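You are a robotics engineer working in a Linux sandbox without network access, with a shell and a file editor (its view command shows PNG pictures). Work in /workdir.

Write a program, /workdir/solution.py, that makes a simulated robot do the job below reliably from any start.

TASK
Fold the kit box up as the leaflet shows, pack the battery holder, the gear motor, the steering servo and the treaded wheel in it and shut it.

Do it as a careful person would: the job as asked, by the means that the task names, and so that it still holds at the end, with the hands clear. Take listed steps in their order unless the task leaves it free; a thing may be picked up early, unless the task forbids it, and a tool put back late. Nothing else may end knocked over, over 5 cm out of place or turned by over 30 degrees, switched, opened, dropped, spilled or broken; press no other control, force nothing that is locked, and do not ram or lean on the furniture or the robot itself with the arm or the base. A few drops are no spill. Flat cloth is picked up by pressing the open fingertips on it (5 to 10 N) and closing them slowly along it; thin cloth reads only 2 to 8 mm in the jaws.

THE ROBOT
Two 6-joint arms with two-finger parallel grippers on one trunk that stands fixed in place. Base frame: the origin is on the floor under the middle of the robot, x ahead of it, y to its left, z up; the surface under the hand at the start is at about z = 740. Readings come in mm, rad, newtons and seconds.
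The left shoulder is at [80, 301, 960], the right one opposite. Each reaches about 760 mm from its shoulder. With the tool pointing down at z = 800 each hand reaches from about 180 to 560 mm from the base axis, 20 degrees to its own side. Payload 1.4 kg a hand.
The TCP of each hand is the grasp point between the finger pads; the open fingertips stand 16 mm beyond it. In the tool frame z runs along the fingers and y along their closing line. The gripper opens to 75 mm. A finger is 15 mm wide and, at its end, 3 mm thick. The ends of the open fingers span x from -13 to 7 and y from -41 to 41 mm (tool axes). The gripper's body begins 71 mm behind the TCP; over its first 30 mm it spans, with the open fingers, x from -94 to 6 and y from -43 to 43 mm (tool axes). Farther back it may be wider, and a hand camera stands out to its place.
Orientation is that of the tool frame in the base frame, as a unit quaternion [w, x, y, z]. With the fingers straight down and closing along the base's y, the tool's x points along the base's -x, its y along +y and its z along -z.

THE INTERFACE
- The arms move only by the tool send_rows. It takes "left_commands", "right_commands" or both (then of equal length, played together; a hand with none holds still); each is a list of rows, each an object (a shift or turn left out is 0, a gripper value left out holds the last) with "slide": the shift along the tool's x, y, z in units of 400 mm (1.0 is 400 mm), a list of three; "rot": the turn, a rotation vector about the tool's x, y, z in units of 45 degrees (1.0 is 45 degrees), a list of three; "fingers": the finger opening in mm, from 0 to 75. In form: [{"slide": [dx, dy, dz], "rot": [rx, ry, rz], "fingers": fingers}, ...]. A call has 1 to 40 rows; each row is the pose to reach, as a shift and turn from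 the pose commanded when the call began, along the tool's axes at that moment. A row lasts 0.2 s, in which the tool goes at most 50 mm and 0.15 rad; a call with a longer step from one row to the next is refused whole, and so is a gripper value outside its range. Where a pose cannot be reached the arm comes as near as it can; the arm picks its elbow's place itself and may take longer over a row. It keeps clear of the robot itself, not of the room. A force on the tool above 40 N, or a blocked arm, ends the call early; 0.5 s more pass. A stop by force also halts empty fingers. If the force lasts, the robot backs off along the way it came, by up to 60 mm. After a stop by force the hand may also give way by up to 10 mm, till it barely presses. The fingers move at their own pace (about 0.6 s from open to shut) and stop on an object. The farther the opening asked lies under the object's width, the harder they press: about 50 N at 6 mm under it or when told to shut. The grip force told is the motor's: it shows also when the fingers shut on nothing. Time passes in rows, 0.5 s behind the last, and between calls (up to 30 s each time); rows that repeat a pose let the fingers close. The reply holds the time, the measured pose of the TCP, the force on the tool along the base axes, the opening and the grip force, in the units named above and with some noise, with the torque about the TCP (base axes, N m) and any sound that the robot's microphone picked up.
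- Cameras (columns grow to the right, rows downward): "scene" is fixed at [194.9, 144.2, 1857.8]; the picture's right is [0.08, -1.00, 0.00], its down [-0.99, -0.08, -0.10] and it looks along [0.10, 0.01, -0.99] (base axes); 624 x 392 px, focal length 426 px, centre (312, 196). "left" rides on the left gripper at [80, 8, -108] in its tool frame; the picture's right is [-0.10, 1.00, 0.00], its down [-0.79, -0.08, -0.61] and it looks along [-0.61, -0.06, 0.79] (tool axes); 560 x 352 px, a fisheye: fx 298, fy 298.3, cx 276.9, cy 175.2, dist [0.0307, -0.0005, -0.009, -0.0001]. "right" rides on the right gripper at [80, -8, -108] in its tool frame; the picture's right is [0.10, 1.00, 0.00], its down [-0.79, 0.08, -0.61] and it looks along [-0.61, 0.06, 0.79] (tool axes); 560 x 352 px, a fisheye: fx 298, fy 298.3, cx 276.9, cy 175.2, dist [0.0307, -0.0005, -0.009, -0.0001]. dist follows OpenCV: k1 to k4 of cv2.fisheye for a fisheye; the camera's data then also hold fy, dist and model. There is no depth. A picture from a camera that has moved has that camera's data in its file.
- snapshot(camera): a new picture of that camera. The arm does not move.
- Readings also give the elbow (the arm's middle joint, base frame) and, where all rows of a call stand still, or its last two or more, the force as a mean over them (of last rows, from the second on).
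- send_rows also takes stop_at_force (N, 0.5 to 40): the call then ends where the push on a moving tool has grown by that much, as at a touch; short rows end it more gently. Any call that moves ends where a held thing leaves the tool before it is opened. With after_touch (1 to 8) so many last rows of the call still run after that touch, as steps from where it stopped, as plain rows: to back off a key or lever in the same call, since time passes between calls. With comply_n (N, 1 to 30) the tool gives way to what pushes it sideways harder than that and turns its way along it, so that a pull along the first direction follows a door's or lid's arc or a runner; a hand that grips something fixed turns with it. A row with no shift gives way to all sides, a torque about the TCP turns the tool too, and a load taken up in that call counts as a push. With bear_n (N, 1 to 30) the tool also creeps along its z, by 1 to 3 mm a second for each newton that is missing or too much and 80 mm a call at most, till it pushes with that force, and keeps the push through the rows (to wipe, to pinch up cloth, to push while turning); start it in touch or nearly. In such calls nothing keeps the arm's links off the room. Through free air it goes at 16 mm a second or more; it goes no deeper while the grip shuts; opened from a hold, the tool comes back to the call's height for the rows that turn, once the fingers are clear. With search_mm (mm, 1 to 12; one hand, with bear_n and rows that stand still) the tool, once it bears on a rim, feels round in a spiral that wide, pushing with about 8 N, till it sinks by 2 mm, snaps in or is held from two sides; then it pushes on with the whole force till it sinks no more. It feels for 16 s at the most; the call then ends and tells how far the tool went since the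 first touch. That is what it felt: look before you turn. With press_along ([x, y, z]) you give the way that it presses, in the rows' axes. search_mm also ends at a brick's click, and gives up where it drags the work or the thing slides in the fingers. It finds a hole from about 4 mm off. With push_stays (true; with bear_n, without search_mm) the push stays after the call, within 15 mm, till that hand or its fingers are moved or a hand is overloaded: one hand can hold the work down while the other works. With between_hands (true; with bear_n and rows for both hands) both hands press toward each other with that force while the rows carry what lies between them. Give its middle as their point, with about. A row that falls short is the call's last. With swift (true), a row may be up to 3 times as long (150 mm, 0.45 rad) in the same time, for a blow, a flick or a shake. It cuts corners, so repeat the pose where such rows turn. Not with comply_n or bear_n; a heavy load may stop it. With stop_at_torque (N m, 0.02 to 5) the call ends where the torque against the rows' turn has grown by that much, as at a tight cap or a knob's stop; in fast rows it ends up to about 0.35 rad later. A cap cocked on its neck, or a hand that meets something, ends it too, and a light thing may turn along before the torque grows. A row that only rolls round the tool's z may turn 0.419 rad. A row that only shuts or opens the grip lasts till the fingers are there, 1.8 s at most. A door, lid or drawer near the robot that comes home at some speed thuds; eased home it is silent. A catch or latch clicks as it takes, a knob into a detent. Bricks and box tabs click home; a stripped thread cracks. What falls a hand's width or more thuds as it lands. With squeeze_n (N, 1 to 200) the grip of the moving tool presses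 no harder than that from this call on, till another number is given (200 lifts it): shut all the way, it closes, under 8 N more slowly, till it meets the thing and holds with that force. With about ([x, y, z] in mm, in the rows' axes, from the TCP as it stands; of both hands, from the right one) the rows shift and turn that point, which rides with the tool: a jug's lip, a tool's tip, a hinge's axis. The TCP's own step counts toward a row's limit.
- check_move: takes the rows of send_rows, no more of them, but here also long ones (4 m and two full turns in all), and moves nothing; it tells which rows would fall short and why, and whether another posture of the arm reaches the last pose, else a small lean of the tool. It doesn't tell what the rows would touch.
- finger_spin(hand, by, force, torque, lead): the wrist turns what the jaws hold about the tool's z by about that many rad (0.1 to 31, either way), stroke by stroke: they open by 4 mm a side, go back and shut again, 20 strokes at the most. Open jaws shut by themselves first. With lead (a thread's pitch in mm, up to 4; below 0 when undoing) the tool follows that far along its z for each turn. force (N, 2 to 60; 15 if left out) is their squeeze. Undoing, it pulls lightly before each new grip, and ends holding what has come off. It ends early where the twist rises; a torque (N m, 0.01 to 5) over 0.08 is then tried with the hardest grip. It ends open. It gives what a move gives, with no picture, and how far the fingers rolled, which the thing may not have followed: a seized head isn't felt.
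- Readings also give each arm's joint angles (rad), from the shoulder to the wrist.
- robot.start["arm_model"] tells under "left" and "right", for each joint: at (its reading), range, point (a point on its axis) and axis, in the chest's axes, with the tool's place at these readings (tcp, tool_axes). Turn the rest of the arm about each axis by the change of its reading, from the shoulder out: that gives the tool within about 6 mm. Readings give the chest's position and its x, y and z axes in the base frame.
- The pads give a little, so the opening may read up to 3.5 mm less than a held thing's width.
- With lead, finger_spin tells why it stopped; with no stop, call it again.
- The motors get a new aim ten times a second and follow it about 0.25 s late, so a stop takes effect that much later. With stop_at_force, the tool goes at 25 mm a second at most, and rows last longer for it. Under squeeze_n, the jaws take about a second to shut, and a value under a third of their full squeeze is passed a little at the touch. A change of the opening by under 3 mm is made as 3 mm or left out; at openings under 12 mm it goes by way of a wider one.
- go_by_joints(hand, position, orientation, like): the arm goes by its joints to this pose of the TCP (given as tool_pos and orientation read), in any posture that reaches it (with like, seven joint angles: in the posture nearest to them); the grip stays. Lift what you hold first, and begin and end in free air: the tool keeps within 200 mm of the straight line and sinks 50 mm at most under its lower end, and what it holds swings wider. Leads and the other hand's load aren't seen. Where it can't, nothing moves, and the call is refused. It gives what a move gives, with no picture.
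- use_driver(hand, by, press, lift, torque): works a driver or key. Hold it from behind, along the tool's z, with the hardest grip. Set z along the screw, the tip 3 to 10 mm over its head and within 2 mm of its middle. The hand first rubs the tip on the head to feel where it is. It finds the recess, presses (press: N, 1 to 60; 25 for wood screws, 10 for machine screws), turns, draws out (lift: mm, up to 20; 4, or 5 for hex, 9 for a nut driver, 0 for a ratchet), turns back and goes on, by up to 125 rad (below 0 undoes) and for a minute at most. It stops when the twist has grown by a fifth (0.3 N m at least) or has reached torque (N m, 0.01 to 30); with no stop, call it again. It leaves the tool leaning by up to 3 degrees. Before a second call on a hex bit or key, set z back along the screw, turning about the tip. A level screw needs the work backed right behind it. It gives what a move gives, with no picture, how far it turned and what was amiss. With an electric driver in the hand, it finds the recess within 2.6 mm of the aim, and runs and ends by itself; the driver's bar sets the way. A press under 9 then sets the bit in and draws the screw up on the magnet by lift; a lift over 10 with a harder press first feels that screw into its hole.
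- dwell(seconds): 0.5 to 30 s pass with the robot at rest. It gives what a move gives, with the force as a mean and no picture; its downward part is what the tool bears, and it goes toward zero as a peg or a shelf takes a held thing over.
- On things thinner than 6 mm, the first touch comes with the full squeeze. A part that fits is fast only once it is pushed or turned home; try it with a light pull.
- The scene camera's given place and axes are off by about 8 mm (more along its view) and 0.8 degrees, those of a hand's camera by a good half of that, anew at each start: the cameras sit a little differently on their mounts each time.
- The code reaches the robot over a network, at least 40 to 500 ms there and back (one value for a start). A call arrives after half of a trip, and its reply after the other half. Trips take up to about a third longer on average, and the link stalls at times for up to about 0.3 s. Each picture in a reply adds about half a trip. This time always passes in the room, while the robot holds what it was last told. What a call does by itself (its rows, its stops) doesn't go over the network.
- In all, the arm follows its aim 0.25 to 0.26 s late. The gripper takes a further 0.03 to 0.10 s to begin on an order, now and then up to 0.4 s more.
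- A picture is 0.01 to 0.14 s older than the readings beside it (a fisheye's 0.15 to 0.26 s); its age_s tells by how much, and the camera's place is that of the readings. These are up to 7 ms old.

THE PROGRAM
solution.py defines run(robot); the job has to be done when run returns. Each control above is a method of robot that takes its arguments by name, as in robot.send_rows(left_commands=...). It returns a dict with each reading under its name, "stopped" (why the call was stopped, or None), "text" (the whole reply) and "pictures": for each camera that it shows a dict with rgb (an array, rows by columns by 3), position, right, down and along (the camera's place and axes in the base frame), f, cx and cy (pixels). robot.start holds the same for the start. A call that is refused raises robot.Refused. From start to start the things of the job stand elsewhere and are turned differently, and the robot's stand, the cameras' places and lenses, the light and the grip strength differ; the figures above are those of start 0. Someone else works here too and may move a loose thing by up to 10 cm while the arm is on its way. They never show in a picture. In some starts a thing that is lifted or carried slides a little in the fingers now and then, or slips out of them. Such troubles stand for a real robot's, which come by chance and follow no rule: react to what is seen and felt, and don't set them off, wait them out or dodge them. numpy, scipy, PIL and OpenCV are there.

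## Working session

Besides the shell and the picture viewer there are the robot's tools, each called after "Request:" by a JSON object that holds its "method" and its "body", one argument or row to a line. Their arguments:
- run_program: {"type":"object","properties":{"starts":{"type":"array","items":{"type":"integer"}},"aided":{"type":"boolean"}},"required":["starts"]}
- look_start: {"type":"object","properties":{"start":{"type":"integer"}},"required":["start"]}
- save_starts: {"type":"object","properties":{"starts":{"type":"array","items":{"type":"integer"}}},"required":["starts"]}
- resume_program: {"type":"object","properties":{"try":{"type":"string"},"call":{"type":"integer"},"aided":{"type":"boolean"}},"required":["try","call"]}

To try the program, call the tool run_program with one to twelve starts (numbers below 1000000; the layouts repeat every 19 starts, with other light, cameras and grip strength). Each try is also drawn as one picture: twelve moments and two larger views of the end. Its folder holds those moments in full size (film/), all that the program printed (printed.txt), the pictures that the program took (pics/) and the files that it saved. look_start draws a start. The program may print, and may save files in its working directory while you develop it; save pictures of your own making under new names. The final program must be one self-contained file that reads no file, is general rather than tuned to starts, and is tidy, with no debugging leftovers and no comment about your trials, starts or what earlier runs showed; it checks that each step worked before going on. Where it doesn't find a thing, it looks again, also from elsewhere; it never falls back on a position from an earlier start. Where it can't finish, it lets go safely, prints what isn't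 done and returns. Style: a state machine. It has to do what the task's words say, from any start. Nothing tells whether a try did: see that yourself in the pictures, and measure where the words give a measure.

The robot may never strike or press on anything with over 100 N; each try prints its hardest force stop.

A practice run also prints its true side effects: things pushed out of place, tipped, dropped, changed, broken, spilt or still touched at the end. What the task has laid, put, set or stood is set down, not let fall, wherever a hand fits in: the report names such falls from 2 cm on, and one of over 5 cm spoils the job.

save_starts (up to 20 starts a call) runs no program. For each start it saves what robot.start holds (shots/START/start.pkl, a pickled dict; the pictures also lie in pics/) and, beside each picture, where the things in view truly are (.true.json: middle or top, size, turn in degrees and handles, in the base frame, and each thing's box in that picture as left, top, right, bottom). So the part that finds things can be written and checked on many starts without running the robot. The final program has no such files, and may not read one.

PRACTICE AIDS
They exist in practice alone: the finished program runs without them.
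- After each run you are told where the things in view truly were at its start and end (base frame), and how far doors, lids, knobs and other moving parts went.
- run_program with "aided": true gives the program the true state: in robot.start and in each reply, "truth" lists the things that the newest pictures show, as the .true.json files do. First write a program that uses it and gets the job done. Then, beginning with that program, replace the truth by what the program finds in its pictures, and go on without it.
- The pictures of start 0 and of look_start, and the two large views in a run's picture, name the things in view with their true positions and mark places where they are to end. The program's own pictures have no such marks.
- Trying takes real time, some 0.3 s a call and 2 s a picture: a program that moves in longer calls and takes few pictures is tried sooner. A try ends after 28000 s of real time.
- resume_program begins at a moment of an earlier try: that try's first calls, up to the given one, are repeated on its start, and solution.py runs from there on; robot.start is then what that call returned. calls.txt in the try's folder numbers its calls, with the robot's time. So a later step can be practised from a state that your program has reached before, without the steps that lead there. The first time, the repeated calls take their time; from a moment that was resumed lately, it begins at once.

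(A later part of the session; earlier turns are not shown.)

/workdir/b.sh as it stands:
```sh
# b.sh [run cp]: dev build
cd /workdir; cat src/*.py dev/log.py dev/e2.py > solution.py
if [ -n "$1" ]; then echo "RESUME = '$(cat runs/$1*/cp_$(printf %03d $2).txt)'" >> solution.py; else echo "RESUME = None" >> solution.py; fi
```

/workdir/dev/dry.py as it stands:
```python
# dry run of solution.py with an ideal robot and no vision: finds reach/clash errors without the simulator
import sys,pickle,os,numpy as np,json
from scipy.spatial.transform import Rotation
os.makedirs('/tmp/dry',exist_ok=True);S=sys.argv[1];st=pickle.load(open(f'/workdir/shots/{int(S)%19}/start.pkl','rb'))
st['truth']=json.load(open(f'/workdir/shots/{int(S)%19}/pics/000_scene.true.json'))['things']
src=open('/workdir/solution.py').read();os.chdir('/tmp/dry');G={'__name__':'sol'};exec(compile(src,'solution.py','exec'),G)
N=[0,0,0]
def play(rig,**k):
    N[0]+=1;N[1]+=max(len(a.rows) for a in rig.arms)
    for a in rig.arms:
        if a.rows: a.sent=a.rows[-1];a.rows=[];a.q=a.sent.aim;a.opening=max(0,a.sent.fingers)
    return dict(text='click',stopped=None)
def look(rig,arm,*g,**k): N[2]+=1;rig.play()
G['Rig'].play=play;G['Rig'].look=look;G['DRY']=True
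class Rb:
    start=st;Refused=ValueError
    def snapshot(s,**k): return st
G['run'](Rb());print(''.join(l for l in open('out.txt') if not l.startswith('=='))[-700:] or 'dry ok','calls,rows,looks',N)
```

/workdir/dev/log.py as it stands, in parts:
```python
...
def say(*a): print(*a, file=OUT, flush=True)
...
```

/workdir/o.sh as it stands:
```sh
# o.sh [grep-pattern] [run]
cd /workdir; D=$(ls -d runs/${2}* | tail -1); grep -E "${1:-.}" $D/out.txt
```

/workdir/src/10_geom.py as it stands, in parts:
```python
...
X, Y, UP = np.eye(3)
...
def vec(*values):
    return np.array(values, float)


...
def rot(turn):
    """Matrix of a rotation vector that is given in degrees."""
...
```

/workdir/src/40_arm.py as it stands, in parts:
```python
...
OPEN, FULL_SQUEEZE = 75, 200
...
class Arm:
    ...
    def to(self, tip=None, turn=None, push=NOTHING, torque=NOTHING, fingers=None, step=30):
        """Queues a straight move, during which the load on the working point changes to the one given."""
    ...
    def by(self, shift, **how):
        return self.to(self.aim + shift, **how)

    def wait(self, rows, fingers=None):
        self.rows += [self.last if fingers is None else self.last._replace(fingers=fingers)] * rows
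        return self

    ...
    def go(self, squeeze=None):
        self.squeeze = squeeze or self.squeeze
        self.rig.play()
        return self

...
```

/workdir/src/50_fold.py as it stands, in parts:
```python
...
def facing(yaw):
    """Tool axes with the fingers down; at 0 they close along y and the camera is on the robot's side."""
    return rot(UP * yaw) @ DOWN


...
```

Request:
{"method": "resume_program", "body": {
  "try": "056_start3",
  "call": 158,
  "aided": true
}}

```text
start 3: the program ran to its end; ended at 363 s after 3 calls; force stops 0; side effects: none; picture: runs/057_start3/film.png
truly, at the start (base frame, mm): kit box middle [357.0, -132.0, 741.0], turned -9.0 degrees; battery holder middle [438.0, -417.0, 749.0], turned 53.0 degrees; kit box inside top [357.0, -130.0, 743.0], turned -9.0 degrees; gear motor middle [441.0, 262.0, 749.0], turned -70.0 degrees; steering servo middle [284.0, 199.0, 749.0], turned -140.0 degrees; treaded wheel middle [612.0, -343.0, 749.0], turned 178.0 degrees; kit box left lid wing middle [291.0, 91.0, 741.0], turned to 0.0 degrees (shut 90.0, open 0.0); kit box left back ear middle [265.0, -11.0, 741.0], turned to 0.0 degrees (shut 90.0, open 0.0); kit box lid middle [390.0, 72.0, 741.0], turned to 0.0 degrees (shut 90.0, open 0.0); kit box back wall middle [374.0, -27.0, 741.0], turned to -0.0 degrees (shut 90.0, open 0.0); kit box lid flap middle [405.0, 167.0, 741.0], turned to 0.0 degrees (shut 90.0, open 0.0); kit box left side middle [248.0, -114.0, 741.0], turned to 0.0 degrees (shut 90.0, open 0.0); kit box right lid wing middle [489.0, 59.0, 741.0], turned to 0.0 degrees (shut 90.0, open 0.0); kit box right back ear middle [483.0, -45.0, 741.0], turned to 0.0 degrees (shut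 90.0, open 0.0); kit box right side middle [466.0, -149.0, 741.0], turned to 0.0 degrees (shut 90.0, open 0.0); kit box left front ear middle [231.0, -220.0, 741.0], turned to -0.0 degrees (shut 90.0, open 0.0)
truly, at the end (base frame, mm): kit box middle [381.0, -133.0, 742.0], turned -6.0 degrees; battery holder middle [438.0, -417.0, 749.0], turned 53.0 degrees; kit box inside top [381.0, -131.0, 743.0], turned -6.0 degrees; gear motor middle [441.0, 262.0, 749.0], turned -70.0 degrees; steering servo middle [284.0, 199.0, 749.0], turned -140.0 degrees; treaded wheel middle [612.0, -343.0, 749.0], turned 178.0 degrees; kit box inner wall middle [371.0, -220.0, 792.0], turned to 62.0 degrees (shut 90.0, open 0.0); kit box wall top middle [369.0, -243.0, 783.0], turned to 51.4 degrees (shut 90.0, open 0.0); kit box front wall middle [370.0, -229.0, 760.0], turned to 51.5 degrees (shut 90.0, open 0.0); kit box left front ear middle [313.0, -207.0, 768.0], turned to 85.3 degrees (shut 90.0, open 0.0); kit box right front ear middle [430.0, -219.0, 767.0], turned to 85.6 degrees (shut 90.0, open 0.0); kit box back wall middle [392.0, -28.0, 741.0], turned to -0.0 degrees (shut 90.0, open 0.0); kit box left side middle [293.0, -123.0, 766.0], turned to 85.4 degrees (shut 90.0, open 0.0); kit box right side middle [468.0, -142.0, 766.0], turned to 87.8 degrees (shut 90.0, open 0.0); kit box left back ear middle [299.0, -19.0, 765.0], turned to -11.2 degrees (shut 90.0, open 0.0); kit box right back ear middle [490.0, -41.0, 765.0], turned to -23.5 degrees (shut 90.0, open 0.0)
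truly, parts that move: kit box left lid wing turns from 90 (shut) to 0 (open) degrees: 0 at the start, 0 to 0.1 on the way, 0.1 at the end; kit box left back ear turns from 90 (shut) to 0 (open) degrees: 0 at the start, -11.2 to 0 on the way, -11.2 at the end; kit box lid turns from 90 (shut) to 0 (open) degrees: 0 at the start, 0 to 0 on the way, 0 at the end; kit box back wall turns from 90 (shut) to 0 (open) degrees: -0 at the start, -0 to -0 on the way, -0 at the end; kit box lid flap turns from 90 (shut) to 0 (open) degrees: 0 at the start, 0 to 0.1 on the way, 0.1 at the end; kit box left side turns from 90 (shut) to 0 (open) degrees: 0 at the start, 0 to 90.1 on the way, 85.4 at the end; kit box right lid wing turns from 90 (shut) to 0 (open) degrees: 0 at the start, 0 to 0.1 on the way, 0.1 at the end; kit box right back ear turns from 90 (shut) to 0 (open) degrees: 0 at the start, -23.5 to 0 on the way, -23.5 at the end
```

```bash
cd /workdir && sh o.sh
```

```text
#159 r press_front -15,-75,53 e-2,-2,-6 r-1,0,0 F0,-1,-26 o0/42 
#160 r press_front -15,-75,83 e4,1,1 r1,-1,-0 F0,1,1 o0/42 
*161 l lift_off 0,26,73 e1,1,2 r0,0,0 F0,0,1 o75 fe+=86 fe-=85 front=52 inner=62 s-=85 top=51
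== CP 161 front
```

```bash
cd /workdir && ls runs/057*/film | tr '\n' ' '; tail -4 runs/057*/calls.txt; python3 - <<'E'
import json
t=json.load(open('/workdir/shots/3/pics/000_scene.true.json'))
print(t.keys())
for x in t['things']:
    if any(k in x['name'] for k in ('inner','top','front wall')) or x['name'] in('kit box','kit box lid'): print(x)
from PIL import Image
im=Image.open('/workdir/runs/056_start3/film.png').crop((640,600,1280,1000)).resize((1280,800),Image.LANCZOS);im.save('/workdir/view/b.png')
E
```

```text
00_320s.png 01_320s.png 02_337s.png 03_337s.png 04_337s.png 05_337s.png 06_359s.png 07_359s.png 08_359s.png 09_359s.png 10_363s.png 11_363s.png 158 354.2 s send_rows
159 359.3 s send_rows
160 361.0 s send_rows
161 363.2 s send_rows
dict_keys(['time_s', 'things'])
{'name': 'kit box', 'centre': [357.0, -132.0, 741.0], 'size': [173.0, 163.0, 3.0], 'yaw': -9.0, 'tilt': 0, 'foot_top_z': [740.0, 743.0], 'box': [261, 206, 325, 260]}
{'name': 'kit box lid', 'centre': [390.0, 72.0, 741.0], 'moves': 'turns', 'axis': [0.99, -0.16, 0.0], 'pivot': [378.0, -4.0, 741.0], 'now': 0.0, 'shut_open': [90.0, 0.0], 'box': [249, 161, 306, 206]}
```

```bash
cd /workdir && cat > dev/e2.py <<'E'
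LEANING = rot(X * -38) @ facing(-90)
def st(tag=''):
    if 'DRY' in globals(): return
    T = {t['name']: t for t in DEV['reply']['truth']}
    say('   ', tag, *[TRUE[n] for n in ('front', 'top', 'inner')], T['kit box']['centre'], T['kit box']['tilt'], T['kit box inner wall']['centre'])
def snap(rig, arm, n):
    if 'DRY' in globals(): return
    r = rig.robot.snapshot(camera=arm.name); cv2.imwrite(n + '.png', r['pictures'][arm.name]['rgb'][::-1, ::-1, ::-1])
    for t in r['truth']:
        if t['name'][8:] in ('inner wall', 'wall top', 'front wall'): say(t)
def main(robot, rig):
    L, R = rig.arms; box = rig.box
    R.wait(20).go(); st(); R.wait(20).go(); st()
    R.to(vec(40, -75, 75), rot(Y * -25) @ facing(-35), fingers=OPEN).wait(2).go(); snap(rig, R, 'a')
    for f in (20, 15, 10, 6, 3, 0):
        L.to(push=-f * UP).wait(2).go(); st(f)
    L.by(10 * UP, step=2).go(); st()
E
sh b.sh 056 158; python3 dev/dry.py 3 | tail -4
```

```text
dry ok calls,rows,looks [10, 75, 0]
```

```bash
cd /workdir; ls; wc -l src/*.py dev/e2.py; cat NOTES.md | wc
```

```text
NOTES.md
b.sh
dev
mont.py
o.sh
p.sh
pics
runs
shots
solution.py
src
start0
tab.py
view
   73 src/10_geom.py
   99 src/20_model.py
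  186 src/30_vision.py
  358 src/40_arm.py
  250 src/50_fold.py
   17 dev/e2.py
  983 total
     43    1767   10206
```

Request:
{"method": "resume_program", "body": {
  "try": "056_start3",
  "call": 158,
  "aided": true
}}

```text
start 3: the program ran to its end; ended at 376 s after 11 calls; force stops 0; side effects: none; picture: runs/058_start3/film.png
truly, at the start (base frame, mm): kit box middle [357.0, -132.0, 741.0], turned -9.0 degrees; battery holder middle [438.0, -417.0, 749.0], turned 53.0 degrees; kit box inside top [357.0, -130.0, 743.0], turned -9.0 degrees; gear motor middle [441.0, 262.0, 749.0], turned -70.0 degrees; steering servo middle [284.0, 199.0, 749.0], turned -140.0 degrees; treaded wheel middle [612.0, -343.0, 749.0], turned 178.0 degrees; kit box left lid wing middle [291.0, 91.0, 741.0], turned to 0.0 degrees (shut 90.0, open 0.0); kit box left back ear middle [265.0, -11.0, 741.0], turned to 0.0 degrees (shut 90.0, open 0.0); kit box lid middle [390.0, 72.0, 741.0], turned to 0.0 degrees (shut 90.0, open 0.0); kit box back wall middle [374.0, -27.0, 741.0], turned to -0.0 degrees (shut 90.0, open 0.0); kit box lid flap middle [405.0, 167.0, 741.0], turned to 0.0 degrees (shut 90.0, open 0.0); kit box left side middle [248.0, -114.0, 741.0], turned to 0.0 degrees (shut 90.0, open 0.0); kit box right lid wing middle [489.0, 59.0, 741.0], turned to 0.0 degrees (shut 90.0, open 0.0); kit box right back ear middle [483.0, -45.0, 741.0], turned to 0.0 degrees (shut 90.0, open 0.0); kit box right side middle [466.0, -149.0, 741.0], turned to 0.0 degrees (shut 90.0, open 0.0); kit box left front ear middle [231.0, -220.0, 741.0], turned to -0.0 degrees (shut 90.0, open 0.0)
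truly, at the end (base frame, mm): kit box middle [381.0, -133.0, 742.0], turned -6.0 degrees; battery holder middle [438.0, -417.0, 749.0], turned 53.0 degrees; kit box inside top [381.0, -132.0, 743.0], turned -6.0 degrees; steering servo middle [284.0, 199.0, 749.0], turned -140.0 degrees; treaded wheel middle [612.0, -343.0, 749.0], turned 178.0 degrees; kit box inner wall middle [372.0, -220.0, 792.0], turned to 62.0 degrees (shut 90.0, open 0.0); kit box wall top middle [369.0, -243.0, 782.0], turned to 51.4 degrees (shut 90.0, open 0.0); kit box right front ear middle [430.0, -220.0, 767.0], turned to 85.5 degrees (shut 90.0, open 0.0); kit box back wall middle [392.0, -28.0, 741.0], turned to -0.0 degrees (shut 90.0, open 0.0); kit box front wall middle [371.0, -229.0, 760.0], turned to 51.4 degrees (shut 90.0, open 0.0); kit box left side middle [293.0, -124.0, 766.0], turned to 85.3 degrees (shut 90.0, open 0.0); kit box right side middle [468.0, -143.0, 766.0], turned to 87.8 degrees (shut 90.0, open 0.0); kit box left front ear middle [313.0, -207.0, 768.0], turned to 85.2 degrees (shut 90.0, open 0.0); kit box left back ear middle [299.0, -19.0, 765.0], turned to -11.2 degrees (shut 90.0, open 0.0); kit box right back ear middle [490.0, -42.0, 765.0], turned to -23.5 degrees (shut 90.0, open 0.0); kit box lid middle [403.0, 72.0, 741.0], turned to 0.0 degrees (shut 90.0, open 0.0)
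truly, parts that move: kit box left lid wing turns from 90 (shut) to 0 (open) degrees: 0 at the start, 0 to 0 on the way, 0 at the end; kit box left back ear turns from 90 (shut) to 0 (open) degrees: 0 at the start, -11.2 to 0 on the way, -11.2 at the end; kit box lid turns from 90 (shut) to 0 (open) degrees: 0 at the start, 0 to 0 on the way, 0 at the end; kit box back wall turns from 90 (shut) to 0 (open) degrees: -0 at the start, -0 to -0 on the way, -0 at the end; kit box lid flap turns from 90 (shut) to 0 (open) degrees: 0 at the start, 0 to 0 on the way, 0 at the end; kit box left side turns from 90 (shut) to 0 (open) degrees: 0 at the start, 0 to 88.4 on the way, 85.3 at the end; kit box right lid wing turns from 90 (shut) to 0 (open) degrees: 0 at the start, 0 to 0 on the way, 0 at the end; kit box right back ear turns from 90 (shut) to 0 (open) degrees: 0 at the start, -23.5 to 0 on the way, -23.5 at the end
```

```bash
cd /workdir; sh o.sh; cat dev/e2.py
```

```text
#159 r main -25,-74,73 e6,1,2 r1,0,0 F-1,0,1 o29 
     [89.7] [69.7] [108.2] [381.0, -133.0, 741.0] 0 [373.0, -207.0, 768.0]
*160 r main -25,-74,73 e6,1,2 r1,0,0 F0,-1,0 o29 fe-=87 front=65 inner=64 top=51
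     [64.7] [51.4] [64.5] [381.0, -133.0, 741.0] 0 [373.0, -208.0, 791.0]
*161 r main 40,-75,75 e-2,2,-0 r1,0,0 F-1,-1,-0 o75 fe-=85 front=52 inner=62 s-=85
{'name': 'kit box inner wall', 'centre': [371.0, -220.0, 792.0], 'handles': [[373.0, -205.0, 796.0]], 'moves': 'turns', 'axis': [-0.99, 0.11, 0.0], 'pivot': [369.0, -242.0, 786.0], 'now': 62.0, 'shut_open': [90.0, 0.0]}
{'name': 'kit box wall top', 'centre': [369.0, -243.0, 783.0], 'moves': 'turns', 'axis': [-0.99, 0.11, 0.0], 'pivot': [369.0, -244.0, 779.0], 'now': 51.4, 'shut_open': [90.0, 0.0]}
{'name': 'kit box front wall', 'centre': [370.0, -229.0, 760.0], 'moves': 'turns', 'axis': [-0.99, 0.11, 0.0], 'pivot': [372.0, -214.0, 741.0], 'now': 51.5, 'shut_open': [90.0, 0.0]}
*163 l main 0,26,3 e-8,4,-5 r1,2,0 F-1,1,-21 o75 fe+=86
    20 [51.5] [51.4] [62.] [381.0, -133.0, 741.0] 0 [371.0, -220.0, 792.0]
#164 l main 0,26,3 e-5,3,-2 r1,1,0 F0,0,-16 o75 
    15 [51.5] [51.4] [62.] [381.0, -133.0, 741.0] 0 [371.0, -220.0, 792.0]
#165 l main 0,26,3 e-3,2,-0 r0,1,0 F1,-1,-14 o75 
    10 [51.5] [51.4] [62.] [381.0, -133.0, 741.0] 0 [371.0, -220.0, 792.0]
#166 l main 0,26,3 e-2,1,1 r0,1,0 F0,-1,-9 o75 
    6 [51.5] [51.4] [62.] [381.0, -133.0, 741.0] 0 [371.0, -220.0, 792.0]
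#167 l main 0,26,3 e-1,1,2 r0,1,0 F2,-2,-7 o75 
    3 [51.5] [51.4] [62.] [381.0, -133.0, 741.0] 0 [371.0, -220.0, 792.0]
#168 l main 0,26,3 e0,-1,4 r0,0,0 F0,0,-1 o75 
    0 [51.4] [51.4] [62.] [381.0, -133.0, 741.0] 0 [372.0, -220.0, 792.0]
#169 l main 0,26,13 e-1,1,-3 r0,1,0 F2,-2,-0 o75 
     [51.4] [51.4] [62.] [381.0, -133.0, 742.0] 0 [372.0, -220.0, 792.0]
LEANING = rot(X * -38) @ facing(-90)
def st(tag=''):
    if 'DRY' in globals(): return
    T = {t['name']: t for t in DEV['reply']['truth']}
    say('   ', tag, *[TRUE[n] for n in ('front', 'top', 'inner')], T['kit box']['centre'], T['kit box']['tilt'], T['kit box inner wall']['centre'])
def snap(rig, arm, n):
    if 'DRY' in globals(): return
    r = rig.robot.snapshot(camera=arm.name); cv2.imwrite(n + '.png', r['pictures'][arm.name]['rgb'][::-1, ::-1, ::-1])
    for t in r['truth']:
        if t['name'][8:] in ('inner wall', 'wall top', 'front wall'): say(t)
def main(robot, rig):
    L, R = rig.arms; box = rig.box
    R.wait(20).go(); st(); R.wait(20).go(); st()
    R.to(vec(40, -75, 75), rot(Y * -25) @ facing(-35), fingers=OPEN).wait(2).go(); snap(rig, R, 'a')
    for f in (20, 15, 10, 6, 3, 0):
        L.to(push=-f * UP).wait(2).go(); st(f)
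    L.by(10 * UP, step=2).go(); st()
```

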